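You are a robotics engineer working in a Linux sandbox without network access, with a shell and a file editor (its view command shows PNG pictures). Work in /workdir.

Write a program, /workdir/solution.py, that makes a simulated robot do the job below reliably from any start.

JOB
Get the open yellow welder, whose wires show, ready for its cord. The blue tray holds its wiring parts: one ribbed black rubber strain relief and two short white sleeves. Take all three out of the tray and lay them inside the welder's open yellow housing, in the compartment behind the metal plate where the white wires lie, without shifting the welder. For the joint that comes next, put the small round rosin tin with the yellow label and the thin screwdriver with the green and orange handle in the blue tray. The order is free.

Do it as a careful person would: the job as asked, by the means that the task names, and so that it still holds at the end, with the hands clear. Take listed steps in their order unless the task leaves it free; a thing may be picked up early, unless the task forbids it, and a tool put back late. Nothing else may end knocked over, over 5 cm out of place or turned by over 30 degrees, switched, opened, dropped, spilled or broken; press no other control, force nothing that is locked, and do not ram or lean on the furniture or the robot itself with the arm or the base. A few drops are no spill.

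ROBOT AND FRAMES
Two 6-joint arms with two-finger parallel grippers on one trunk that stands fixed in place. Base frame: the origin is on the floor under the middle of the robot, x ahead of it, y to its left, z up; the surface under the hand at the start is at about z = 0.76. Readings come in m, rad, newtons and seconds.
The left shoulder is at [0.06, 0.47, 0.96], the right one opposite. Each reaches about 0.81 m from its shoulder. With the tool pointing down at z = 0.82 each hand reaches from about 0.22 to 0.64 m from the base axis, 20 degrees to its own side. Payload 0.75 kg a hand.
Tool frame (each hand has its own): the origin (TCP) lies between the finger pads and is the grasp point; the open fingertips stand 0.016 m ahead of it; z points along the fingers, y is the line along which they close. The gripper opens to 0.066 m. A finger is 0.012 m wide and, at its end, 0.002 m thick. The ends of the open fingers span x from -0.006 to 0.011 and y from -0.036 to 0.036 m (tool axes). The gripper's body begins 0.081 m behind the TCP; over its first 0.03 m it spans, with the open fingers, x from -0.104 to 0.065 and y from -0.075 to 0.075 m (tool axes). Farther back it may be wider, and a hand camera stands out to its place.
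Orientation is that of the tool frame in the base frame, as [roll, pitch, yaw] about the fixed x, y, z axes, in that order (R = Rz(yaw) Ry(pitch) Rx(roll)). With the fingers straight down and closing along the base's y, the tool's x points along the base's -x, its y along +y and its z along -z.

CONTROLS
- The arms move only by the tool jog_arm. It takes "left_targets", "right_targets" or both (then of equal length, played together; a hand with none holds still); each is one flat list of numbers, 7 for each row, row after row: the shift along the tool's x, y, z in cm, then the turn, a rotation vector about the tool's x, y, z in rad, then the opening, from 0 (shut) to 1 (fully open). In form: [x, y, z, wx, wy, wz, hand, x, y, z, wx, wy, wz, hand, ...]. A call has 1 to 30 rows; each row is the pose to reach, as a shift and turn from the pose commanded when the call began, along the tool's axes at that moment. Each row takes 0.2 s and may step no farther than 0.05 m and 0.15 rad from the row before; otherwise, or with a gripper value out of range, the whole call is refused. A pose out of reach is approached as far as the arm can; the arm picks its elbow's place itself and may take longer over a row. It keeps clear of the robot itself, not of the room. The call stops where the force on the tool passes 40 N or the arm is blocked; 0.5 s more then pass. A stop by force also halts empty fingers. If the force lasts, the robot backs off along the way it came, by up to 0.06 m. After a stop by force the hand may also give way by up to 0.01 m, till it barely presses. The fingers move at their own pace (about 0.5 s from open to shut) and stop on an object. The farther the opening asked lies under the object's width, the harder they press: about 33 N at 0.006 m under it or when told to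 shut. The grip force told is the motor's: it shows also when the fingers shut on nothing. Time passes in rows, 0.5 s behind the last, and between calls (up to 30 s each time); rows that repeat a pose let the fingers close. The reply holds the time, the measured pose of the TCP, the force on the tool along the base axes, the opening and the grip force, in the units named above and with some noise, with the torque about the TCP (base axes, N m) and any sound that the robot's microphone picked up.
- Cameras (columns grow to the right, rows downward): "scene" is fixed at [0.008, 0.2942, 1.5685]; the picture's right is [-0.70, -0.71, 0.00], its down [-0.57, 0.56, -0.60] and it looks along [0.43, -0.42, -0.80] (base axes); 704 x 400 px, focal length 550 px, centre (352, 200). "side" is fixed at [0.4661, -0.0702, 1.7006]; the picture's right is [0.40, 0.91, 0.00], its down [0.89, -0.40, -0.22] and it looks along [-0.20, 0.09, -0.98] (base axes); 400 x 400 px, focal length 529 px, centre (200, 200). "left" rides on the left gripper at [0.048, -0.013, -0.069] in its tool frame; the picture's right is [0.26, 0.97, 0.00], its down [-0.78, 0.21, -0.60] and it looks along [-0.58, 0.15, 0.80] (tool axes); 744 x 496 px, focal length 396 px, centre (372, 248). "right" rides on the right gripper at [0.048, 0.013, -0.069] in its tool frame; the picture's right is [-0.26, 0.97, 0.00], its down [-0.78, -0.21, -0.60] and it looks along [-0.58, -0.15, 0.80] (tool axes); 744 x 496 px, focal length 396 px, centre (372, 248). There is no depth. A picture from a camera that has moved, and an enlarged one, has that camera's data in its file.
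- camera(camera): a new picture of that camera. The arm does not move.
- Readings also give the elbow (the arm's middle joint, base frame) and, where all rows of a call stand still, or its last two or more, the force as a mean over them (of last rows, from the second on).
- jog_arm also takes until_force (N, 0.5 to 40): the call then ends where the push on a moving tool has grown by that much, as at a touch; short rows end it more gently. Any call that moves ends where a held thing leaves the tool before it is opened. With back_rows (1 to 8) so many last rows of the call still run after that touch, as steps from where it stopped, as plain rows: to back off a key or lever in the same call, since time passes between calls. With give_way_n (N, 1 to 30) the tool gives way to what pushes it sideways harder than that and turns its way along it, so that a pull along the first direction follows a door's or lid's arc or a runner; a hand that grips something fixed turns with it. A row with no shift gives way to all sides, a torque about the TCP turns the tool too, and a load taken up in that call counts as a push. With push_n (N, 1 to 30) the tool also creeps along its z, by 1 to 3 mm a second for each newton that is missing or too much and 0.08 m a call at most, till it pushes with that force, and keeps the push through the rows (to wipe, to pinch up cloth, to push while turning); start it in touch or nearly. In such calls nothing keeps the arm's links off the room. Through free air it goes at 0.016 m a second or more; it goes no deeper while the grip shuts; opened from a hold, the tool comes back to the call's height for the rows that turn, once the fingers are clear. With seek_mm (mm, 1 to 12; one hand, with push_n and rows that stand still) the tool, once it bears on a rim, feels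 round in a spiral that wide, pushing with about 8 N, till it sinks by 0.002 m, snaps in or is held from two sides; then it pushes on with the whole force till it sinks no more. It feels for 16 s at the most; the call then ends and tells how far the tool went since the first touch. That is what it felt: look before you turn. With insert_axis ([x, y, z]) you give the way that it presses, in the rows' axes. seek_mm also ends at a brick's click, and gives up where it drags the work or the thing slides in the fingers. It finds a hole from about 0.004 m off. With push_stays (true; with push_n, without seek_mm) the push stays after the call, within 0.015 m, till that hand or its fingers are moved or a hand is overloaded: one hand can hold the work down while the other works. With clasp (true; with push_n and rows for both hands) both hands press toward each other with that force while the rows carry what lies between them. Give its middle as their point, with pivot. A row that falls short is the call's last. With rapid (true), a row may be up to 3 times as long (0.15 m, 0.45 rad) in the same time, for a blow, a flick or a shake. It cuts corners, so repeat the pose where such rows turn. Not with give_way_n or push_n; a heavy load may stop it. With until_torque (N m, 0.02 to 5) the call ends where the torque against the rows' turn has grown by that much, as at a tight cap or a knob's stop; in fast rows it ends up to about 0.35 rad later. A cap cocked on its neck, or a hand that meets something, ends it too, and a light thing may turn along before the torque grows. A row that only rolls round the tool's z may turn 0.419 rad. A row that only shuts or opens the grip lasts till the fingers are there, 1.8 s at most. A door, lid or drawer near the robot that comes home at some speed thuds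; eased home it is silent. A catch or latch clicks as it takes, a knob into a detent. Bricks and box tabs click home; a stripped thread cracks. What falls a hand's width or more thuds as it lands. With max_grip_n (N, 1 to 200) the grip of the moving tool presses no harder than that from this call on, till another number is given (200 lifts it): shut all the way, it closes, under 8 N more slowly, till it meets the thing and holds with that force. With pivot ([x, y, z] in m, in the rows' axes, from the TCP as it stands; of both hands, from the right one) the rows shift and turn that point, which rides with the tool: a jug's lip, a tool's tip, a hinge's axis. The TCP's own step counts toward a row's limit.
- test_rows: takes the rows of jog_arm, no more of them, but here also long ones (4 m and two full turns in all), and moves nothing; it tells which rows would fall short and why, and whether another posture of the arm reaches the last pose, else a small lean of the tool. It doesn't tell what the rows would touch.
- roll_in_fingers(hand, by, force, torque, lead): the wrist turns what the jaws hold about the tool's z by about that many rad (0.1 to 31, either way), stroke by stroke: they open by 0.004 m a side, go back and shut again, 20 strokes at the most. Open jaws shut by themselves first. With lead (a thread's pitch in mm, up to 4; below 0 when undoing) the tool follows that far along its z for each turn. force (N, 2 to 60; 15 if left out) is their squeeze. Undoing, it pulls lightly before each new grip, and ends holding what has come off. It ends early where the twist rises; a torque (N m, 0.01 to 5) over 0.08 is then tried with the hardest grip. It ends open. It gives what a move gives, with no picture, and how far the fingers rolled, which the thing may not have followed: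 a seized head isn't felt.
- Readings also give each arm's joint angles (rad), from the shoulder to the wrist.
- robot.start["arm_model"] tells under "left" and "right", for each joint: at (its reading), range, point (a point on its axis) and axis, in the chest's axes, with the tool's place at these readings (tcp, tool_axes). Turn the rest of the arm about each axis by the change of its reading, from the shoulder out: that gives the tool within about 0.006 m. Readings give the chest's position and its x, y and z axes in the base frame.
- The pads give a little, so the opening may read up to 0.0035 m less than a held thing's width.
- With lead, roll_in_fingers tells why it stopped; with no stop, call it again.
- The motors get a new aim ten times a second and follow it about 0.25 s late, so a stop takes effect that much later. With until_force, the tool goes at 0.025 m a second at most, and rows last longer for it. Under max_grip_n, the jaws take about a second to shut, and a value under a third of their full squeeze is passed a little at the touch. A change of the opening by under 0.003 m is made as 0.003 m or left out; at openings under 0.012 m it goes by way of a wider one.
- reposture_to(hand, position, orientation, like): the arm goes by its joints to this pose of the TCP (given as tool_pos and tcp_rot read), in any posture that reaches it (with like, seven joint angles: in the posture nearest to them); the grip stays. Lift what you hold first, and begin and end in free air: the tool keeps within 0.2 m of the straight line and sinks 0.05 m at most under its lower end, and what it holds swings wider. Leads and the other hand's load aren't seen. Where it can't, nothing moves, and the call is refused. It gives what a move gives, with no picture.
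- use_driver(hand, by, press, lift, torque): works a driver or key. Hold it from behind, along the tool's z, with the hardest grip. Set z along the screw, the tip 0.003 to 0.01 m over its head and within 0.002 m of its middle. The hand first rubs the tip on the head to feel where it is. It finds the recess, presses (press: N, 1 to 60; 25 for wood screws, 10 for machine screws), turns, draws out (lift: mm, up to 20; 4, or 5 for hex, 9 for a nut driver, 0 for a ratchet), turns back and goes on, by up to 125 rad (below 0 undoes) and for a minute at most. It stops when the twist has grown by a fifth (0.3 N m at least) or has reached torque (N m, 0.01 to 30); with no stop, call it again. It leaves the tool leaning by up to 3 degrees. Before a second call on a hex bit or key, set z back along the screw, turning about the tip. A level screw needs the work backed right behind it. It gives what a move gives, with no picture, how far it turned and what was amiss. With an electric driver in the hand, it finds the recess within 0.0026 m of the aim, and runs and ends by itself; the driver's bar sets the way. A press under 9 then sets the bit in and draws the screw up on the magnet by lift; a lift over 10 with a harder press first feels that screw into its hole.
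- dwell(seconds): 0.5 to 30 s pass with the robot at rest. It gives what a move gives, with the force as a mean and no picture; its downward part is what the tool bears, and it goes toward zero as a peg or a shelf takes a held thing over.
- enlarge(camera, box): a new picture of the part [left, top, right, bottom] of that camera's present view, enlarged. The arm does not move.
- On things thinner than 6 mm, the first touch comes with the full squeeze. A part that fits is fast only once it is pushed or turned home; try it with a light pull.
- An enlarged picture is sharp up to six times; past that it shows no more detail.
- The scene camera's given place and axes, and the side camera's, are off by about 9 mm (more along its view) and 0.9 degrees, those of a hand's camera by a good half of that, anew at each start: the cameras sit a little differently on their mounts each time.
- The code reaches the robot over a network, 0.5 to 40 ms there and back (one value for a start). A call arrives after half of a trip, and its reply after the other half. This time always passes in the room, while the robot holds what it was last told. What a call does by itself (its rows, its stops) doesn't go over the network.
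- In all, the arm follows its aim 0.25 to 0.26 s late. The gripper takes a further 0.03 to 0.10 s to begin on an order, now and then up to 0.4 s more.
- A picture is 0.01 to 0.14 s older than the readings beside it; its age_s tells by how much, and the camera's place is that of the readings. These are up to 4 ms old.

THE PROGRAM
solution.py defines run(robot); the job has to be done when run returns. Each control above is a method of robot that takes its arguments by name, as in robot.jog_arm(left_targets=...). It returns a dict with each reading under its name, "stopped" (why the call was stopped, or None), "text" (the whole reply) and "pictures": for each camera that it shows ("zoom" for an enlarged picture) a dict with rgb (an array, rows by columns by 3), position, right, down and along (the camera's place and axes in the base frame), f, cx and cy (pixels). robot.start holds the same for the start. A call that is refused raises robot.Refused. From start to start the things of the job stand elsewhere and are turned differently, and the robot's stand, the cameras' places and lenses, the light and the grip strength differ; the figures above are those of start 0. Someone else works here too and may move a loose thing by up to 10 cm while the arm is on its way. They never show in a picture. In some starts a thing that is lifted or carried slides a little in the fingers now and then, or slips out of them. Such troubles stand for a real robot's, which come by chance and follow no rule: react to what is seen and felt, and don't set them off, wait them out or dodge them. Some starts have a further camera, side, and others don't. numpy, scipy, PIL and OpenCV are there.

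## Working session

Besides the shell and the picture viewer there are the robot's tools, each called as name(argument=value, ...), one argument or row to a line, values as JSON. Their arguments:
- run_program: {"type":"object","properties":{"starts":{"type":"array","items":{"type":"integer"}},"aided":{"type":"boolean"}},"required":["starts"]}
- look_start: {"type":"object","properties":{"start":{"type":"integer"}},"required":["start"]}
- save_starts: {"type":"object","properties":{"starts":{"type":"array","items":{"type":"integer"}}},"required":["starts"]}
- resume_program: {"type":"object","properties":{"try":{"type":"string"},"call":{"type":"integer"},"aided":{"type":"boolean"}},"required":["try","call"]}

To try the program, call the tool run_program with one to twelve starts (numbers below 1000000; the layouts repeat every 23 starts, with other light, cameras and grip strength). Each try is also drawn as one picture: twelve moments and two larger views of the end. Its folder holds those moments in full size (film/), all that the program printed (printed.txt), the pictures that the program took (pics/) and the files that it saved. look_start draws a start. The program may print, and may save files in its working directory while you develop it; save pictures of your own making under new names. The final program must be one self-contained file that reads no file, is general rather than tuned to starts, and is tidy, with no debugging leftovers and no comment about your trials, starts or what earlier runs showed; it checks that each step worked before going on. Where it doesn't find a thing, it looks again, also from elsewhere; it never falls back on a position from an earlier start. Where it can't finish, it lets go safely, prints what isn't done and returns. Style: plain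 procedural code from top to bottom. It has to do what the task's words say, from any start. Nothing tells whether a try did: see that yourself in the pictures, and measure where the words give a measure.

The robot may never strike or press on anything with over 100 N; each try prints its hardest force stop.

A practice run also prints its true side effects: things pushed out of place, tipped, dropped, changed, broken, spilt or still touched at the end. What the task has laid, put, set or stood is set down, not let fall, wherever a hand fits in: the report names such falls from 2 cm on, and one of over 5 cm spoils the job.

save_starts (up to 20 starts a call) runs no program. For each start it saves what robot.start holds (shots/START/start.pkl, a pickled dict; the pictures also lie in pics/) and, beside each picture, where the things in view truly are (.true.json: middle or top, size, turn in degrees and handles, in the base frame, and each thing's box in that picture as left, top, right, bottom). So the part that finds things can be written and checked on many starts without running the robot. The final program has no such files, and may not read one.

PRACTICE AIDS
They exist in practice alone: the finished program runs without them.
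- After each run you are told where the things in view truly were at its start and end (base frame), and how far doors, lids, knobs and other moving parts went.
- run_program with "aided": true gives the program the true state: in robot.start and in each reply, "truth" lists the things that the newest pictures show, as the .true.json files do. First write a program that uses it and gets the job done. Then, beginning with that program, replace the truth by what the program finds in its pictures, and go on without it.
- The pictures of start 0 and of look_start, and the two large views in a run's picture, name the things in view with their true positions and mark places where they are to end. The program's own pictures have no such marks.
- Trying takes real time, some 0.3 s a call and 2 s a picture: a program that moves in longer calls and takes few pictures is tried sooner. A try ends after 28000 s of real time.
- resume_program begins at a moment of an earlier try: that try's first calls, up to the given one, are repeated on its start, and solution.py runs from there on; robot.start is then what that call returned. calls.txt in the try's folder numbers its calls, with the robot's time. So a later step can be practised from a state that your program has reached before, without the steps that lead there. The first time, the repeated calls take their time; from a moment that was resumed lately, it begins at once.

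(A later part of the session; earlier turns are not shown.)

```bash
cd /workdir && cat src/p4_plan.py
```

```text
# ---------------------------------------------------------------- room for the hand

def chain(knots, spacing=0.002):
    """Balls (x, y, z, radius) along a line through such knots."""
    knots = np.array(knots, float)
    way = np.r_[0, np.cumsum(np.linalg.norm(np.diff(knots[:, :3], axis=0), axis=1))]
    steps = np.linspace(0, way[-1], int(way[-1] / spacing) + 2)
    return np.stack([np.interp(steps, way, column) for column in knots.T], 1)


def wall(corners, low, high, radius):
    return np.vstack([chain([[x, y, z, radius] for x, y in corners], 0.0025)
                      for z in np.linspace(low, high - radius, int((high - low) / 0.003) + 1)])


def welder_balls():
    shell = [(-0.0155, -0.022), (-0.087, -0.022), (-0.087, 0.022), (0.029, 0.022), (0.029, -0.022),
             (0.0155, -0.022), (0.0155, -0.121), (-0.0155, -0.121), (-0.0155, -0.022)]
    heater = [(-0.032, 0.033), (-0.032, 0.08), (-0.018, 0.176), (0.018, 0.176), (0.032, 0.08), (0.032, 0.033)]
    wires = [[(-0.008, 0.0225, 0.006), (-0.001, 0.014, 0.006), (0, 0.008, 0.006), (-0.004, -0.004, 0.003), (-0.006, -0.016, 0)],
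             [(0.007, 0.0225, 0.006), (0.012, 0.008, 0.006), (0.009, 0, 0.004), (-0.001, -0.016, 0)]]
    posts = [(-0.0065, -0.0135), (0.0075, -0.0125), (0.0205, 0.001), (-0.08, 0.0165), (-0.08, -0.0145)]
    ribs = [(-0.007, -0.0075), (0.007, -0.011)]
    balls = np.vstack([wall(shell, -0.018, 0, 0.0013), wall([(-0.031, 0.029), (0.031, 0.029)], -0.02, 0.024, 0.003),
                       wall(heater, -0.008, 0.013, 0.002)]
                      + [wall([(-0.085, y), (-0.0265, y)], -0.016, top, 0.001) for y, top in ribs]
                      + [chain([[*point, 0.002] for point in wire]) for wire in wires]
                      + [chain([[x, y, -0.016, 0.003], [x, y, -0.004, 0.003]]) for x, y in posts])
    return np.c_[tilted(balls[:, :3]), balls[:, 3]]


BALLS = {
    'tray': wall((TRAY_INSIDE + 0.0015) * [(1, 1), (1, -1), (-1, -1), (-1, 1), (1, 1)], 0.003, 0.025, 0.0015),
    'welder': welder_balls(),
    'tin': np.vstack([np.c_[disc((z, radius)), [0.004] * 32] for z, radius in
                      [(0.004, 0.026), (0.011, 0.026), (0.019, 0.029), (0.019, 0.022), (0.019, 0.015), (0.019, 0.008)]]),
    'screwdriver': chain([[-0.062, 0, 0, 0.0075], [-0.04, 0, 0, 0.008], [-0.025, 0, 0, 0.006], [-0.008, 0, 0, 0.0045],
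                          [-0.002, 0, 0, 0.002], [0.0675, 0, 0, 0.002]]),
    'sleeve': chain([[-0.0105, 0, 0, 0.0025], [0.0105, 0, 0, 0.0025]]),
    'strain relief': chain([[-0.019, 0, 0, 0.004], [-0.002, 0, 0, 0.0062], [0.0055, 0, 0, 0.008],
                            [0.012, 0, 0, 0.0045], [0.018, 0, 0, 0.0043]])}


def balls_of(things):
    return np.vstack([np.zeros((0, 4))] + [np.c_[to_world(thing, BALLS[thing['kind']][:, :3]), BALLS[thing['kind']][:, 3]]
                                           for thing in things])


def obstacles(world, but):
    return balls_of([thing for kind, thing in world.items() if kind in SHAPES and kind != but])


def gap_to_box(*excesses):
    """Distance to a box-like body from how far a point lies beyond each pair of its faces."""
    return np.sqrt(sum(np.maximum(e, 0) ** 2 for e in excesses)) + np.minimum(np.maximum.reduce(excesses), 0)


def hand_room(p, R, shut, opened, balls):
    """For many poses, the least room between the balls and the hand while its gap goes from shut to opened."""
    balls = balls[np.linalg.norm(balls[:, :2] - p[:, :2].mean(0), axis=1) < np.where(balls[:, 2] > TABLE + 0.03, 0.16, 0.085)]
    room = np.full(len(p), 0.02)
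    shut, opened = np.broadcast_to(shut, room.shape), np.broadcast_to(opened, room.shape)
    for part in np.array_split(np.arange(len(p)), len(p) // 200 + 1) if len(balls) else []:
        x, y, z = np.moveaxis(((balls[:, :3] - p[part, None]) @ R[part]).astype(np.float32), 2, 0)
        y, back = np.abs(y), -z
        finger = gap_to_box(np.maximum(0.98 * (x - 0.0057 - 0.19 * back), 0.94 * (-x - 0.0057 - 0.36 * back)),
                            np.maximum(0.9 * (y - opened[part, None] / 2 - 0.0026 - 0.47 * np.minimum(back, 0.054)),
                                       shut[part, None] / 2 + 0.1 * back - y), z)
        body = np.minimum(gap_to_box(np.abs(x + 0.025) - 0.085, y - 0.075 + 0.04 * (np.abs(x) > 0.035), 0.097 - back),
                          gap_to_box(np.abs(x - 0.048) - 0.018, y - 0.035, 0.074 - back))
        room[part] = np.minimum((np.minimum(finger, body) - balls[:, 3]).min(1), 0.02)
    return room


def load_room(points, radii, balls):
    """For many poses of a held thing's balls, the least room to the other balls."""
    if not len(balls):
        return np.full(len(points), 0.02)
    distance, nearest = cKDTree(balls[:, :3]).query(points)
    return (distance - balls[nearest, 3] - radii).min(-1)


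def lack(value, wanted):
    """The square of what a length lacks, in millimetres."""
    return np.maximum(1000 * (wanted - value), 0) ** 2


def combinations(*choices):
    return [column.ravel() for column in np.meshgrid(*choices, indexing='ij')]


def cheapest(arm, cost, p, R):
    """Index and cost of the cheapest pose that the arm reaches with ease; the cost is infinite if there is none."""
    share = stretch(arm, p, R)
    cost = np.where(share < MAX_STRETCH - 0.004, cost + 60 * np.maximum(share - 0.91, 0), np.inf)
    for i in np.argsort(cost)[:400]:
        if np.isfinite(cost[i]) and posture(arm, p[i], R[i]) is not None:
            return i, cost[i]
    return 0, np.inf


# ---------------------------------------------------------------- choosing grasps

# Places along a round thing's axis at which to grip it, as (x, width there), and the lean that suits it.
# A part that is held by its rear end with a leaning hand can be passed in under the welder's wires.
GRIPS = {
    'sleeve': ([(x, 0.005) for x in (-0.008, -0.005, -0.002, 0.002, 0.005, 0.008)], 0.5),
    'strain relief': ([(-0.015, 0.009), (-0.008, 0.011), (0.0045, 0.015), (0.017, 0.0085)], 0.6),
    'screwdriver': ([(-0.042, 0.016), (-0.034, 0.016)], 0.0)}


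def grasp_room(p, R, gap, balls):
    """Room around an open hand. Nothing else may stand between its fingers."""
    return hand_room(p, R, -FULL_GAP, gap, balls)


def plan_rod_grasp(arm, thing, world, others, turns=(0, np.pi)):
    """The best grasp across a lying round thing."""
    kind, (grips, best_lean) = thing['kind'], GRIPS[thing['kind']]
    rest = SHAPES[kind]['rest']
    grip, turn, skew, lean, roll, spare, aside = combinations(
        range(len(grips)), turns, [-0.25, 0, 0.25], [-0.2, 0, 0.2, 0.35, 0.5, 0.6],
        [0] if kind == 'sleeve' else [-0.4, -0.2, 0, 0.2, 0.4], [0.004, 0.006], [-0.0025, 0, 0.0025])
    x, width = np.array(grips)[grip].T
    gap, R = width + 2 * spare, pointing_down(thing['yaw'] + turn + skew, lean, roll)
    p = to_world(thing, np.c_[x, aside, 0 * x])
    # The fingertips' lowest corner goes down to the floor beside a sleeve, and nearly so beside the others.
    floor = 0.0 if kind == 'sleeve' else 0.003
    p[:, 2] += 0.0057 * np.abs(R[:, 2, 0]) + (gap / 2 + 0.0026) * np.abs(R[:, 2, 1]) + floor - rest
    bite = rest - floor - (gap / 2 + 0.0026) * np.abs(R[:, 2, 1])
    ahead = -x * np.cos(turn)
    cost = (lack(grasp_room(p, R, gap, obstacles(world, kind)), 0.003)
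            + 0.15 * lack(grasp_room(p, R, gap, balls_of(others)), 0.003)
            + 0.25 * lack(spare - np.abs(aside) - 0.006 * np.abs(skew), 0.006) + 2 * lack(bite, 0.0025)
            + 8 * np.abs(lean - best_lean) + 3 * np.abs(roll) + 4 * np.abs(skew) + 100 * np.abs(aside))
    if kind in PARTS:
        cost += 300 * (ahead.max() - ahead)
    if kind == 'sleeve':
        cost += lack(0.0125 - np.abs(ahead + 0.0045 * np.sign(lean)), 0.006)
    i, cost = cheapest(arm, cost, p, R)
    return {'sort': 'across', 'thing': thing, 'cost': cost, 'p': p[i], 'R': R[i], 'gap': gap[i], 'width': width[i],
            'way': np.zeros(3)}


def plan_end_grasp(arm, thing, world, others):
    """The best grasp of a wiring part by its two ends, for one that lies along a wall."""
    length = 0.025 if thing['kind'] == 'sleeve' else 0.044
    turn, lean, aside, along, spare = combinations([-np.pi / 2, np.pi / 2], np.arange(-0.25, 0.5, 0.08),
                                                   np.arange(-0.005, 0.0051, 0.001), [-0.002, 0, 0.002], [0.004, 0.006])
    gap, R = length + 2 * spare, pointing_down(thing['yaw'] + turn, lean)
    p = to_world(thing, np.c_[along, aside, 0 * aside])
    p[:, 2] += 0.0057 * np.abs(R[:, 2, 0]) - SHAPES[thing['kind']]['rest']
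    x, _, z = np.einsum('ni,nij->jn', thing['p'] - p, R)
    cost = (lack(grasp_room(p, R, gap, obstacles(world, thing['kind'])), 0.002)
            + 0.15 * lack(grasp_room(p, R, gap, balls_of(others)), 0.003)
            + 0.25 * lack(spare - np.abs(along), 0.005) + lack(-z, 0.002) + 0.7 * lack(0.0057 - np.abs(x), 0.003) + 10)
    i, cost = cheapest(arm, cost, p, R)
    return {'sort': 'ends', 'thing': thing, 'cost': cost, 'p': p[i], 'R': R[i], 'gap': gap[i], 'width': length,
            'way': np.zeros(3)}


def plan_tin_grasp(arm, thing, world):
    """The lid is as wide as the open hand, so the fingers come down beside its middle and slide in low."""
    yaw, lean, way, height = combinations(np.arange(-np.pi, np.pi, np.pi / 12), [0.0, 0.15, 0.3, 0.45], [-1, 1], [0.006, 0.01])
    R = pointing_down(yaw, lean)
    p = thing['p'] + height[:, None] * UP
    ways = (0.019 + 0.01 * np.abs(lean))[:, None] * way[:, None] * np.c_[np.cos(yaw), np.sin(yaw), 0 * yaw]
    balls = obstacles(world, 'tin')
    room = np.minimum(grasp_room(p, R, FULL_GAP, balls), grasp_room(p - ways, R, FULL_GAP, balls))
    cost = 0.4 * lack(room, 0.006) + 6 * np.abs(lean - 0.15) + 0.5 * np.abs(yaw) + 1.5 * (way < 0) + 200 * height
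    i, cost = cheapest(arm, cost, p, R)
    return {'sort': 'sides', 'thing': thing, 'cost': cost, 'p': p[i], 'R': R[i], 'gap': FULL_GAP, 'width': 0.0655,
            'way': ways[i]}


def plan_grasps(arm, thing, world, others):
    """The best grasp of each sort that suits a thing."""
    if thing['kind'] in PARTS:
        return [plan_rod_grasp(arm, thing, world, others), plan_end_grasp(arm, thing, world, others)]
    if thing['kind'] == 'tin':
        return [plan_tin_grasp(arm, thing, world)]
    # Which way round the hand takes the screwdriver decides how well the arm can lay it in the tray.
    grasps = [plan_rod_grasp(arm, thing, world, others, [turn]) for turn in (0, np.pi)]
    for grasp in grasps:
        grasp['cost'] += plan_tray(arm, held_by(grasp, grasp['p'], grasp['R'], grasp['width']), world, others)['cost']
    return grasps


def plan_push(arm, part, world, others, way):
    """The best way to push a lying part by this vector with the shut fingers."""
    ahead, own = unit(way), balls_of([part])
    yaw, lean, roll, aside, behind, height = combinations(
        np.arctan2(ahead[1], ahead[0]) + np.arange(4) * np.pi / 2, [-0.25, 0, 0.2, 0.4, 0.6], np.linspace(-0.5, 0.5, 5),
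        np.linspace(-0.006, 0.006, 7), [0.001, 0.003], [0.0015, 0.004])
    R = pointing_down(yaw, lean, roll)
    tips = finger_points(0.0, [0.0]).reshape(-1, 3) @ R.transpose(0, 2, 1)
    rear = ((own[:, :3] - part['p']) @ ahead - own[:, 3]).min()
    p = part['p'] + np.outer(rear - behind - (tips @ ahead).max(1), ahead) + np.outer(aside, np.cross(UP, ahead))
    p[:, 2] = support(world, p) + height - tips[..., 2].min(1)
    walled_off = (in_tray(world, p) != in_tray(world, part['p'])) | (in_housing(world, p) != in_housing(world, part['p']))
    way, balls = way + 0.003 * ahead, np.vstack([obstacles(world, None), balls_of(others)])
    room = np.min([grasp_room(p + share * way, R, 0.0, balls) for share in (0, 0.3, 0.6, 1)], 0)
    touch = np.min([grasp_room(p + step * ahead, R, 0.0, own) for step in (0.007, 0.011)], 0)
    cost = (lack(room, 0.002) + lack(grasp_room(p, R, 0.0, own), 0.002) + 3 * lack(-touch, 0.003)
            + 2 * np.abs(roll) + 2 * np.abs(lean - 0.2) + 300 * np.abs(aside) + 1000 * walled_off)
    i, cost = cheapest(arm, cost, p, R)
    return {'sort': 'push', 'thing': part, 'cost': cost, 'p': p[i], 'R': R[i], 'gap': 0.0, 'way': way}


def plan_pushes(arm, part, world, others):
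    """Pushes that take a part along the welder's foot into the compartment, or to where it is easier to grip."""
    if in_housing(world, part['p']):
        way = (-0.007 - to_local(world['welder'], part['p'])[0]) * heading(world['welder']['yaw'])
        return [plan_push(arm, part, world, others, way)]
    pushes = []
    for turn in np.arange(4) * np.pi / 2:
        way = 0.02 * heading(part['yaw'] + turn)
        push = plan_push(arm, part, world, others, way)
        push['cost'] += 10 + min(grasp['cost'] for grasp in plan_grasps(arm, dict(part, p=part['p'] + way), world, others))
        pushes.append(push)
    return pushes


def held_by(grasp, p, R, width):
    """A thing's middle and axes in the tool frame once the fingers have centred it, and the gap that frees it."""
    thing = grasp['thing']
    centre, axes = (thing['p'] - p) @ R, R.T @ axes_of(thing)
    if grasp['sort'] == 'across':
        along = unit(axes[:, 0] * [1, 0, 1])
        up = np.cross(along, [0, 1, 0])
        up *= np.sign(up @ axes[:, 2])
        axes = np.c_[along, np.cross(up, along), up]
    release = min(width + 0.0025, FULL_GAP)
    return {'kind': thing['kind'], 'centre': centre * [1, 0, 1], 'axes': axes, 'width': width,
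            'release': release, 'swing': np.clip(release + OVERSHOOT, 0.013, FULL_GAP),
            'back': {'cost': 0.0, 'p': p + 0.001 * UP, 'R': R, 'way': np.zeros(3)}}


# ---------------------------------------------------------------- choosing where to set down

def set_down_poses(held, world, R, spots, height):
    """Tool positions that hold a thing over the spots, this high above its support, and its balls there."""
    balls = BALLS[held['kind']]
    points = spots[:, None] + np.einsum('nij,kj->nki', R, balls[:, :3] @ held['axes'].T)
    rise = height - (points[..., 2] - balls[:, 3] - support(world, points)).min(1)
    return spots + rise[:, None] * UP - R @ held['centre'], points + rise[:, None, None] * UP


def plan_compartment(arm, held, world):
    """The best way to lay a part in the compartment: down beside the wires, then in under them."""
    welder, radii = world['welder'], BALLS[held['kind']][:, 3]
    inward, balls = heading(welder['yaw']), balls_of([welder])
    balls = balls[np.linalg.norm(balls[:, :2] - welder['p'][:2] + 0.025 * inward[:2], axis=1) < 0.042]
    yaw, lean, roll, x, y, height = combinations(
        [-0.3, -0.15, 0, 0.15], [0.1, 0.2, 0.3, 0.4, 0.5, 0.6, 0.7], [-0.12, 0, 0.12], np.arange(-0.015, -0.002, 0.003),
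        [-0.004, -0.002, 0, 0.002, 0.004], [0.003, 0.005, 0.007, 0.009, 0.011])
    R = pointing_down(welder['yaw'] + yaw, lean, roll)
    p, points = set_down_poses(held, world, R, to_world(welder, np.c_[x, y, 0 * x]), height)
    tips = p[:, None] + finger_points(held['swing'], [0.0]).reshape(-1, 3) @ R.transpose(0, 2, 1)
    cost = (0.5 * lack(hand_room(p, R, held['width'], held['swing'], balls), 0.005) + 0.03 * lack(x, -0.002)
            + lack((tips[..., 2] - support(world, tips)).min(1), 0.0035) + 100 * height + np.abs(yaw) + np.abs(roll))
    rough = np.where(stretch(arm, p, R) < MAX_STRETCH, cost + 0.6 * lack(load_room(points, radii, balls), 0.0045), np.inf)
    best, slope = combinations(np.argsort(rough)[:400], [0.0, 0.2, 0.4])
    cost, p, R, points = cost[best], p[best], R[best], points[best]
    way = np.maximum((to_local(welder, points)[..., 0] + radii).max(1) + 0.013, 0)[:, None] * (inward - slope[:, None] * UP)
    room, hand, over = np.full((3, len(p)), np.inf)
    for share in (0, 0.2, 0.45, 0.7, 1):
        load = points - share * way[:, None]
        room = np.minimum(room, load_room(load, radii, balls))
        hand = np.minimum(hand, hand_room(p - share * way, R, held['width'], held['width'], balls))
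        over = np.minimum(over, (load[..., 2] - radii - support(world, load)).min(1))
    i, cost = cheapest(arm, cost + 0.6 * lack(room, 0.0045) + 0.5 * lack(hand, 0.004) + lack(over, 0.0035) + slope, p, R)
    return {'cost': cost, 'p': p[i], 'R': R[i], 'way': way[i]}


def plan_tray(arm, held, world, others):
    """The best way to set a thing down in the tray."""
    kind, tray, radii = held['kind'], world['tray'], BALLS[held['kind']][:, 3]
    far = np.sign(to_local(tray, tray['p'] + [1, 0, 0])[1])
    if kind == 'tin':
        lean = np.arctan2(-held['axes'][0, 2], -held['axes'][2, 2])
        yaw, lean, roll, x, y, height = combinations(
            np.pi / 2 + np.add.outer([0, np.pi], [-0.3, 0, 0.3]).ravel(), lean + np.array([0, 0.1, 0.2]), [-0.12, 0, 0.12],
            np.arange(-0.02, 0.021, 0.002), -far * np.array([0.003, 0.0045, 0.006]), [0.0005])
    elif kind == 'screwdriver':
        yaw, lean, roll, x, y, height = combinations(
            np.add.outer([0, np.pi], np.arange(-0.3, 0.31, 0.075)).ravel(), [-0.3, -0.15, 0, 0.15, 0.3], [-0.4, -0.2, 0, 0.2, 0.4],
            [-0.014, -0.011, 0.011, 0.014], np.outer([-1, 1], np.arange(0.022, 0.036, 0.002)).ravel(), [0.001])
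    else:
        yaw, lean, roll, x, y, height = combinations(
            np.arange(0, 2 * np.pi, np.pi / 4), np.arange(-0.25, 0.65, 0.12), [0],
            np.arange(-0.03, 0.031, 0.01), [-0.01, 0, 0.01], [0.0015])
    R = pointing_down(tray['yaw'] + yaw, lean, roll)
    p, points = set_down_poses(held, world, R, to_world(tray, np.c_[x, y, 0 * x]), height)
    axes = R @ held['axes']
    balls, neighbours = obstacles(world, kind), balls_of(others)
    room = np.minimum(load_room(points + 0.002 * UP, radii, balls), load_room(points, radii, neighbours))
    cost = lack(hand_room(p, R, held['width'], held['swing'], np.vstack([balls, neighbours])), 0.0025) + lack(room, 0.0025) + 2 * np.abs(roll)
    if kind == 'tin':
        cost += 0.02 * lack(np.abs(x), 0.03) + 0.1 * lack(np.abs(y), 0.007) + 300 * (1 - axes[:, 2, 2])
        cost += 2.0 * (to_world(tray, np.c_[x, y, 0 * x])[:, 1] < tray['p'][1])
    elif kind == 'screwdriver':
        fall = points[:, 0, 2] - radii[0] - TABLE - TRAY_FLOOR
        cost += 0.04 * lack(-fall, -0.002) + 200 * np.abs(y) + 20 * (1 - in_tray(world, points).mean(1)) + 50 * ~in_tray(world, points[:, 0])
    else:
        cost += 100 * np.hypot(x, y) + 30 * axes[:, 2, 0] ** 2 + 0.02 * lack(room, 0.015)
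    i, cost = cheapest(arm, cost, p, R)
    return {'cost': cost, 'p': p[i], 'R': R[i], 'way': np.zeros(3)}


def let_go_at(held, world, p, R):
    """Where a held thing comes to lie when it is let go at this pose."""
    centre, along = p + R @ held['centre'], R @ held['axes'][:, 0]
    centre[2] = support(world, centre) + SHAPES[held['kind']]['rest']
    return thing_at(held['kind'], centre, np.arctan2(along[1], along[0]))
```

```bash
cd /workdir && cat src/p3_vision.py
```

```text
# ---------------------------------------------------------------- shapes of the things

def block(x0, x1, y0, y1, z0, z1):
    return np.array([[x, y, z] for x in (x0, x1) for y in (y0, y1) for z in (z0, z1)])


def rod(*sections):
    """Outline points of a round body along x, from (x, radius) sections."""
    angles = np.arange(12) * np.pi / 6
    return np.array([[x, radius * np.cos(a), radius * np.sin(a)] for x, radius in sections for a in angles])


def disc(*sections):
    """Outline points of an upright round body, from (z, radius) sections."""
    angles = np.arange(32) * np.pi / 16
    return np.array([[radius * np.cos(a), radius * np.sin(a), z] for z, radius in sections for a in angles])


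def slab(half_x, half_y, radius, z):
    """Outline points of a level rectangle with round corners."""
    return np.array([[sx * (half_x - radius + radius * np.cos(a)), sy * (half_y - radius + radius * np.sin(a)), z]
                     for sx in (-1, 1) for sy in (-1, 1) for a in np.linspace(0, np.pi / 2, 4)])


def tilted(points):
    """Welder points, given from the plane of its rim, which rises toward the handle's end."""
    return np.asarray(points, float) @ rot([-0.12, 0, 0]).T + [0, 0, 0.0295]


# Each shape is a list of convex pieces with their colour. The welder's origin lies under the middle of
# its compartment, with y toward the metal plate; its foot points along -x. The tray is long along x.
# The round things have their origin on their axis, 'rest' above what they lie on.
SHAPES = {
    'tray': {'needs': 0.5, 'period': np.pi, 'level': 0.018, 'cell': 0.002, 'rest': 0.0, 'pieces': [
        ('blue', np.vstack([slab(0.0655, 0.0455, 0.01, 0.025), slab(0.0645, 0.044, 0.008, 0.0)]))]},
    'welder': {'needs': 0.42, 'period': 2 * np.pi, 'level': 0.028, 'cell': 0.002, 'rest': 0.0, 'pieces': [
        ('yellow', tilted(np.vstack([slab(0.0595, 0.0232, 0.004, 0.0), slab(0.056, 0.022, 0.004, -0.016)]) - [0.029, 0, 0])),
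        ('yellow', tilted(block(-0.0255, 0.0305, -0.0228, 0.025, -0.025, -0.002))),
        ('yellow', tilted([[0.017 * np.cos(a), y, -0.016 * np.sin(a)]
                           for y in (-0.122, -0.02) for a in np.linspace(0, np.pi, 7)]))], 'ignored': [
        tilted(block(-0.033, 0.033, 0.0235, 0.07, -0.02, 0.027)), tilted(block(-0.07, 0.018, -0.01, 0.01, 0.0, 0.0))]},
    'tin': {'needs': 0.55, 'period': 0.0, 'level': 0.021, 'cell': 0.002, 'rest': 0.0, 'pieces': [
        ('pale', disc((0.006, 0.028), (0.015, 0.032), (0.023, 0.0323)))]},
    'screwdriver': {'needs': 0.45, 'period': 2 * np.pi, 'level': 0.0, 'cell': 0.001, 'rest': 0.007, 'pieces': [
        ('green', rod((-0.066, 0.006), (-0.058, 0.0078), (-0.04, 0.0075), (-0.025, 0.0055))),
        ('orange', rod((-0.024, 0.0055), (-0.005, 0.004))),
        ('pale', rod((-0.004, 0.002), (0.069, 0.0018)))]},
    'sleeve': {'needs': 0.45, 'period': np.pi, 'level': 0.0, 'cell': 0.0007, 'rest': 0.0025, 'pieces': [
        ('white', rod((-0.0125, 0.0025), (0.0125, 0.0025)))]},
    'strain relief': {'needs': 0.45, 'period': 2 * np.pi, 'level': 0.0, 'cell': 0.001, 'rest': 0.0075, 'pieces': [
        ('black', rod((-0.022, 0.0032), (0.002, 0.006), (0.007, 0.006))), ('black', rod((0.006, 0.0075), (0.009, 0.0075))),
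        ('black', rod((0.009, 0.0038), (0.022, 0.0036)))]},
}
PARTS = {'sleeve': 2, 'strain relief': 1}
TRAY_FLOOR, TRAY_INSIDE = 0.0038, np.array([0.0625, 0.0425])
WORK_AREA = np.array([[0.2, -0.48], [0.62, 0.48]])


def thing_at(kind, p, yaw, pitch=0.0):
    return {'kind': kind, 'p': np.array(p, float), 'yaw': yaw, 'pitch': pitch}


def axes_of(thing):
    return rot([0, 0, thing['yaw']]) @ rot([0, -thing['pitch'], 0])


def to_world(thing, points):
    return thing['p'] + np.asarray(points) @ axes_of(thing).T


def to_local(thing, points):
    return (np.asarray(points) - thing['p']) @ axes_of(thing)


# ---------------------------------------------------------------- finding the things

def ramp(values, low, high):
    return np.clip((values - low) / (high - low), 0, 1)


def colour_cast(views):
    """A camera's colour cast, from the dark grey mat."""
    pixels = np.vstack([view['rgb'][view['free'] > 0][::7] for view in views]).astype(float) + 1
    bright = pixels.mean(1)
    mat = (np.ptp(pixels, axis=1) < 0.35 * bright) & (bright < np.median(bright))
    cast = pixels[mat].mean(0)
    return (cast / cast.mean() / [0.98, 0.98, 1.04]).astype(np.float32)


def colour(view, name):
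    """How well each pixel fits a colour, from -1 to 1, and 0 on the fingers."""
    if 'colours' not in view:
        rgb = cv2.GaussianBlur(view['rgb'].astype(np.float32), (0, 0), 0.7)
        clipped = ramp(rgb.min(2), 215, 245)[..., None]
        r, g, b = np.moveaxis(rgb / (view['arm']['cast'] * (1 - clipped) + clipped), 2, 0)
        top, low = np.maximum(np.maximum(r, g), b) + 8, np.minimum(np.minimum(r, g), b)
        mat = min(np.percentile(low[view['free'] > 0], 25), 70) + 6
        blue = ramp((b - r) / top, 0.11, 0.21) * ramp((b - g) / top, -0.02, 0.04)
        yellow = ramp((np.minimum(r, g) - b) / top, 0.15, 0.29) * ramp(g / r.clip(1), 0.6, 0.72) * ramp(top / mat, 1.6, 2.1)
        yellow = np.maximum(yellow, ramp(rgb[..., :2].min(2), 190, 220) * ramp(rgb[..., 0] - rgb[..., 2], -14, -4))
        cool = np.minimum(b - r, rgb[..., 2] - rgb[..., 0])
        neutral = (1 - ramp(cool / top, 0.07, 0.17)) * (1 - ramp((r - b) / top, 0.17, 0.31))
        # The black rubber differs from the black mat by its glints and edges.
        without_glints = cv2.morphologyEx(low, cv2.MORPH_OPEN, np.ones((5, 5)))
        edges = cv2.morphologyEx(cv2.GaussianBlur(g, (0, 0), 0.8), cv2.MORPH_GRADIENT, np.ones((3, 3)))
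        edges = cv2.morphologyEx(edges, cv2.MORPH_CLOSE, np.ones((7, 7)))
        rough = ramp(edges - np.percentile(edges[view['free'] > 0], 25), 2.5, 6.5)
        shares = {
            'blue': np.maximum(blue, 0.5 * clipped[..., 0]), 'yellow': yellow, 'white': neutral * ramp(low, 90, 130),
            'black': (1 - ramp(b - r, 24, 44)) * (1 - ramp(r - b, 40, 75)) * (1 - ramp(without_glints, 120, 170)) * rough,
            'pale': (1 - blue) * ramp(top / mat, 1.7, 2.3) * (1 - ramp((r - b) / top, 0.3, 0.45)),
            'green': ramp((g - r) / top, 0.12, 0.24) * ramp((g - b) / top, -0.02, 0.05),
            'orange': ramp((r - b) / top, 0.2, 0.35) * ramp((r - g) / top, 0.06, 0.16)}
        view['colours'] = {key: np.where(view['free'] > 0, 2 * share - 1, 0).astype(np.float32)
                           for key, share in shares.items()}
    return view['colours'][name]


def paint(shape, outlines):
    """Mask of the union of the convex hulls of these sets of pixels."""
    mask = np.zeros(shape, np.uint8)
    for outline in outlines:
        cv2.fillConvexPoly(mask, cv2.convexHull((outline * 16).round().astype(np.int32)), 1, shift=4)
    return mask


def candidates(kind, views, z, low, high, allowed):
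    """The allowed poses between the corners low and high at which the views, seen from above, best show a shape."""
    shape = SHAPES[kind]
    cell, pieces = shape['cell'], shape['pieces']
    radius = int(max(np.linalg.norm(points[:, :2], axis=1).max() for _, points in pieces) / cell) + 6
    corner, size = low - radius * cell, tuple(((high - low) / cell).astype(int) + 2 * radius)
    maps = {}
    for name in {name for name, _ in pieces}:
        seen = [from_above(view, colour(view, name), corner, cell, size, z + shape['level']) for view in views]
        maps[name] = sum(image * mask for image, mask in seen) / np.maximum(sum(mask for _, mask in seen), 1)
    best, yaws = np.full(size, -9.0, np.float32), np.zeros(size)
    for yaw in np.arange(0, max(shape['period'], 0.01), min(0.26, 6.0 / radius)):
        score = 0
        for name, image in maps.items():
            inside = paint((2 * radius + 1,) * 2, [(points @ rot([0, 0, yaw]).T)[:, 1::-1] / cell + radius
                                                   for own, points in pieces if own == name])
            around = cv2.dilate(inside, np.ones((11, 11))) - cv2.dilate(inside, np.ones((3, 3)))
            template = (inside / inside.sum() - around / around.sum()) / 2 / len(maps)
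            score = score + cv2.filter2D(image.astype(np.float32), -1, template, borderType=cv2.BORDER_CONSTANT)
        yaws[score > best] = yaw
        best = np.maximum(best, score)
    best, yaws, found = best[radius:-radius, radius:-radius].copy(), yaws[radius:-radius, radius:-radius], []
    rows, columns = np.indices(best.shape) * cell
    best[~allowed(np.stack([low[0] + rows, low[1] + columns, z + 0 * rows], -1))] = -9
    while len(found) < (5 if kind in PARTS else 2) and best.max() > 0.3:
        i, j = np.unravel_index(best.argmax(), best.shape)
        found.append(thing_at(kind, [*(low + cell * np.array([i, j])), z], yaws[i, j]))
        for along in np.linspace(-0.7, 0.7, 9) * radius:
            centre = np.array([i, j]) + along * heading(yaws[i, j])[:2]
            cv2.circle(best, centre[::-1].astype(int).tolist(), radius // 4, -9, -1)
    return found


def outlines(thing, view):
    """The thing's silhouette in a picture: a part of the picture, and a mask in it for each colour."""
    shape = SHAPES[thing['kind']]
    pieces = [(name, project(view, to_world(thing, points)).clip(-2000, 2000)) for name, points in shape['pieces']]
    pixels, size = np.vstack([pixels for _, pixels in pieces]), np.array(view['free'].shape[::-1])
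    low = np.clip(pixels.min(0) - 14, 0, size - 2).astype(int)
    high = np.clip(pixels.max(0) + 15, low + 1, size).astype(int)
    ignored = paint((high - low)[::-1], [project(view, to_world(thing, points)).clip(-2000, 2000) - low
                                         for points in shape.get('ignored', [])])
    masks = {name: paint(ignored.shape, [pixels - low for own, pixels in pieces if own == name]) & ~ignored
             for name in {name for name, _ in pieces}}
    return (slice(low[1], high[1]), slice(low[0], high[0])), masks


def overlap(thing, views):
    return sum(float(np.vdot(colour(view, name)[part], mask)) for view in views
               for part, masks in [outlines(thing, view)] for name, mask in masks.items())


def fit(thing, views, leaning=False):
    """The pose near a guess at which the shape covers its colours best. A leaning thing may also rise and pitch."""
    kind, shape = thing['kind'], SHAPES[thing['kind']]
    radius = max(np.linalg.norm(points[:, :2], axis=1).max() for _, points in shape['pieces'])
    ways = np.diag([1.0, 1.0, 1.0, 1.5 / radius, 1.5 / radius])[[True, True, leaning, shape['period'] > 0, leaning]]
    pose, step, best = np.r_[thing['p'], thing['yaw'], thing['pitch']], 2 * shape['cell'], overlap(thing, views)
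    while step > 0.00015:
        trials = pose + step * np.vstack([ways, -ways])
        scores = [overlap(thing_at(kind, trial[:3], *trial[3:]), views) for trial in trials]
        if max(scores) > best:
            pose, best = trials[np.argmax(scores)], max(scores)
        else:
            step /= 2
    return rate(thing_at(kind, pose[:3], wrap(pose[3]), pose[4]), views)


def rate(thing, views):
    """Adds how much better a thing's colours fit inside its outline than around it, and the most of it in view."""
    corners = np.vstack([points for _, points in SHAPES[thing['kind']]['pieces']])
    inner, sums = to_world(thing, (corners + corners[:, None]).reshape(-1, 3) / 2), np.zeros(4)
    thing['seen'] = 0.0
    for view in views:
        part, masks = outlines(thing, view)
        free = view['free'][part] > 0
        for name, mask in masks.items():
            around = (cv2.dilate(mask, np.ones((21, 21))) - cv2.dilate(mask, np.ones((7, 7)))) * free
            share = (colour(view, name)[part] + 1) / 2
            sums += np.vdot(share, mask * free), (mask * free).sum(), np.vdot(share, around), around.sum()
        columns, rows = np.clip(project(view, inner), -1, view['free'].shape[::-1]).astype(int).T + 1
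        thing['seen'] = max(thing['seen'], np.mean(np.pad(view['free'], 1)[rows, columns] > 0))
    thing['match'] = sums[0] / max(sums[1], 1) - sums[2] / max(sums[3], 1)
    return thing


def is_seen(thing):
    return thing['match'] > SHAPES[thing['kind']]['needs'] and thing['seen'] > 0.6


def in_tray(world, points, margin=0.0):
    return (np.abs(to_local(world['tray'], points)[..., :2]) < TRAY_INSIDE - margin).all(-1)


def in_housing(world, points):
    x, y, _ = np.moveaxis(to_local(world['welder'], points), -1, 0)
    return (np.abs(x + 0.029) < 0.058) & (np.abs(y) < 0.0215)


def in_compartment(world, point):
    return in_housing(world, point) and to_local(world['welder'], point)[0] > -0.021


def support(world, points):
    """Height of the table, or of the floor or rim of the tray or the housing, under these points."""
    height = np.full(np.shape(points)[:-1], TABLE)
    if 'tray' in world:
        height = np.where(in_tray(world, points, -0.0025), TABLE + 0.025, height)
        height = np.where(in_tray(world, points), TABLE + TRAY_FLOOR, height)
    if 'welder' in world:
        x, y, _ = np.moveaxis(to_local(world['welder'], points), -1, 0)
        floor = TABLE + np.where(x < -0.025, 0.0145, 0.0097) - 0.12 * y
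        height = np.where(in_housing(world, points), floor, height)
    return height


def on_free_table(world, points):
    """True where the points lie beside the large things."""
    x, y, _ = np.moveaxis(to_local(world['welder'], points), -1, 0)
    covered = (np.abs(x) < np.where(y > 0, 0.037, 0.018)) & (np.abs(y - 0.028) < 0.152)
    covered |= (np.abs(x + 0.029) < 0.061) & (np.abs(y) < 0.025) | in_tray(world, points, -0.005)
    near, _ = cKDTree(balls_of([world[kind] for kind in ('tin', 'screwdriver') if kind in world])[:, :2]).query(points[..., :2])
    return ~covered & (near > 0.009)


def in_work_area(world, points):
    return ((points[..., :2] > WORK_AREA[0]) & (points[..., :2] < WORK_AREA[1])).all(-1)


def locate(guess, views, world):
    """Fits a thing at the height of what it lies on. The screwdriver is too long to lie flat in the tray."""
    kind, p = guess['kind'], guess['p']
    if kind == 'screwdriver' and 'tray' in world and in_tray(world, to_world(guess, [-0.035, 0, 0]), -0.005):
        return fit(thing_at(kind, [*p[:2], TABLE + 0.02], guess['yaw'], 0.15), views, leaning=True)
    level = TABLE if kind in ('tray', 'welder', 'screwdriver') else support(world, p)
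    return fit(thing_at(kind, [*p[:2], level + SHAPES[kind]['rest']], guess['yaw']), views)


def find(kind, views, world, centre, span, allowed=in_work_area):
    """The things of a kind that the views show at allowed places within span of the centre, the best match first."""
    shape, found = SHAPES[kind], []
    low, high = np.maximum(centre[:2] - span, WORK_AREA[0]), np.minimum(centre[:2] + span, WORK_AREA[1])
    for guess in candidates(kind, views, centre[2] + shape['rest'], low, high, partial(allowed, world)):
        thing = locate(guess, views, world)
        if shape['period'] > np.pi and kind != 'screwdriver':
            thing = max(thing, fit(dict(thing, yaw=thing['yaw'] + np.pi), views), key=lambda way: way['match'])
        if is_seen(thing) and allowed(world, thing['p'] + np.clip(guess['p'] - thing['p'], -0.003, 0.003)):
            found.append(thing)
    found.sort(key=lambda thing: -thing['match'])
    apart = 0.004 if kind == 'sleeve' else 0.03
    return [thing for i, thing in enumerate(found)
            if all(np.linalg.norm(thing['p'] - other['p']) > apart for other in found[:i])]


def through(view, rim, kind):
    """The view with all blanked but what it shows through an opening with this rim. Glare hides a sleeve."""
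    free = view['free'] * paint(view['free'].shape, [project(view, rim).clip(-2000, 2000)])
    if kind == 'sleeve':
        size = int(0.014 * view['K'][0, 0] / np.linalg.norm(rim.mean(0) - view['place']))
        glare = cv2.morphologyEx((colour(view, 'white') > -0.6).astype(np.uint8), cv2.MORPH_OPEN,
                                 cv2.getStructuringElement(cv2.MORPH_ELLIPSE, (size, size)))
        free[cv2.dilate(glare, np.ones((5, 5))) > 0] = 0
    return dict(view, free=free, colours={name: colour(view, name) * (free > 0) for name in ('white', 'black')})


def parts_in_tray(views, world):
    tray = world['tray']
    rim, middle = to_world(tray, slab(*TRAY_INSIDE, 0.006, 0.025)), tray['p'] + TRAY_FLOOR * UP
    parts = [part for kind in PARTS
             for part in find(kind, [through(view, rim, kind) for view in views], world, middle, 0.075, in_tray)]
    return [part for part in parts if not is_glint(part, parts)]


def parts_in_housing(views, world):
    """The wiring parts in the welder's foot and compartment, as far as they can be told from its wires."""
    welder, parts = world['welder'], []
    rim = to_world(welder, tilted(slab(0.0575, 0.021, 0.003, 0.0) - [0.029, 0, 0]))
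    for kind in PARTS:
        inner = [through(view, rim, kind) for view in views]
        parts += [part for part in find(kind, inner, world, to_world(welder, [-0.029, 0, 0.013]), 0.065, in_housing)
                  if stands_out(part, inner)]
    return [part for part in parts if not is_glint(part, parts)
            and (to_local(welder, part['p'])[0] < -0.009 or abs(np.sin(part['yaw'] - welder['yaw'])) < 0.7)]


def parts_on_table(views, world, kind, centre):
    """Wiring parts on the free table. Two views must agree, as things beyond its edge can look alike."""
    parts = find(kind, views, world, np.r_[centre[:2], TABLE], 0.13, on_free_table)
    return [part for part in parts if stands_out(part, views)
            and sum(is_seen(rate(dict(part), [view])) for view in views) > 1]


def stands_out(part, views):
    """False for what is rather a piece of a long edge or stripe."""
    length = np.ptp(BALLS[part['kind']][:, 0]) + 0.006
    beyond = [rate(dict(part, p=to_world(part, [way * length, 0, 0])), views) for way in (-1, 1)]
    return max(thing['match'] for thing in beyond) < 0.6 * part['match']


def is_glint(part, parts):
    """True for a sleeve that is rather the shine along the strain relief."""
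    return part['kind'] == 'sleeve' and any(
        (np.abs(to_local(other, part['p'])[:2]) < [0.02, 0.0045]).all() for other in parts if other['kind'] != 'sleeve')
```

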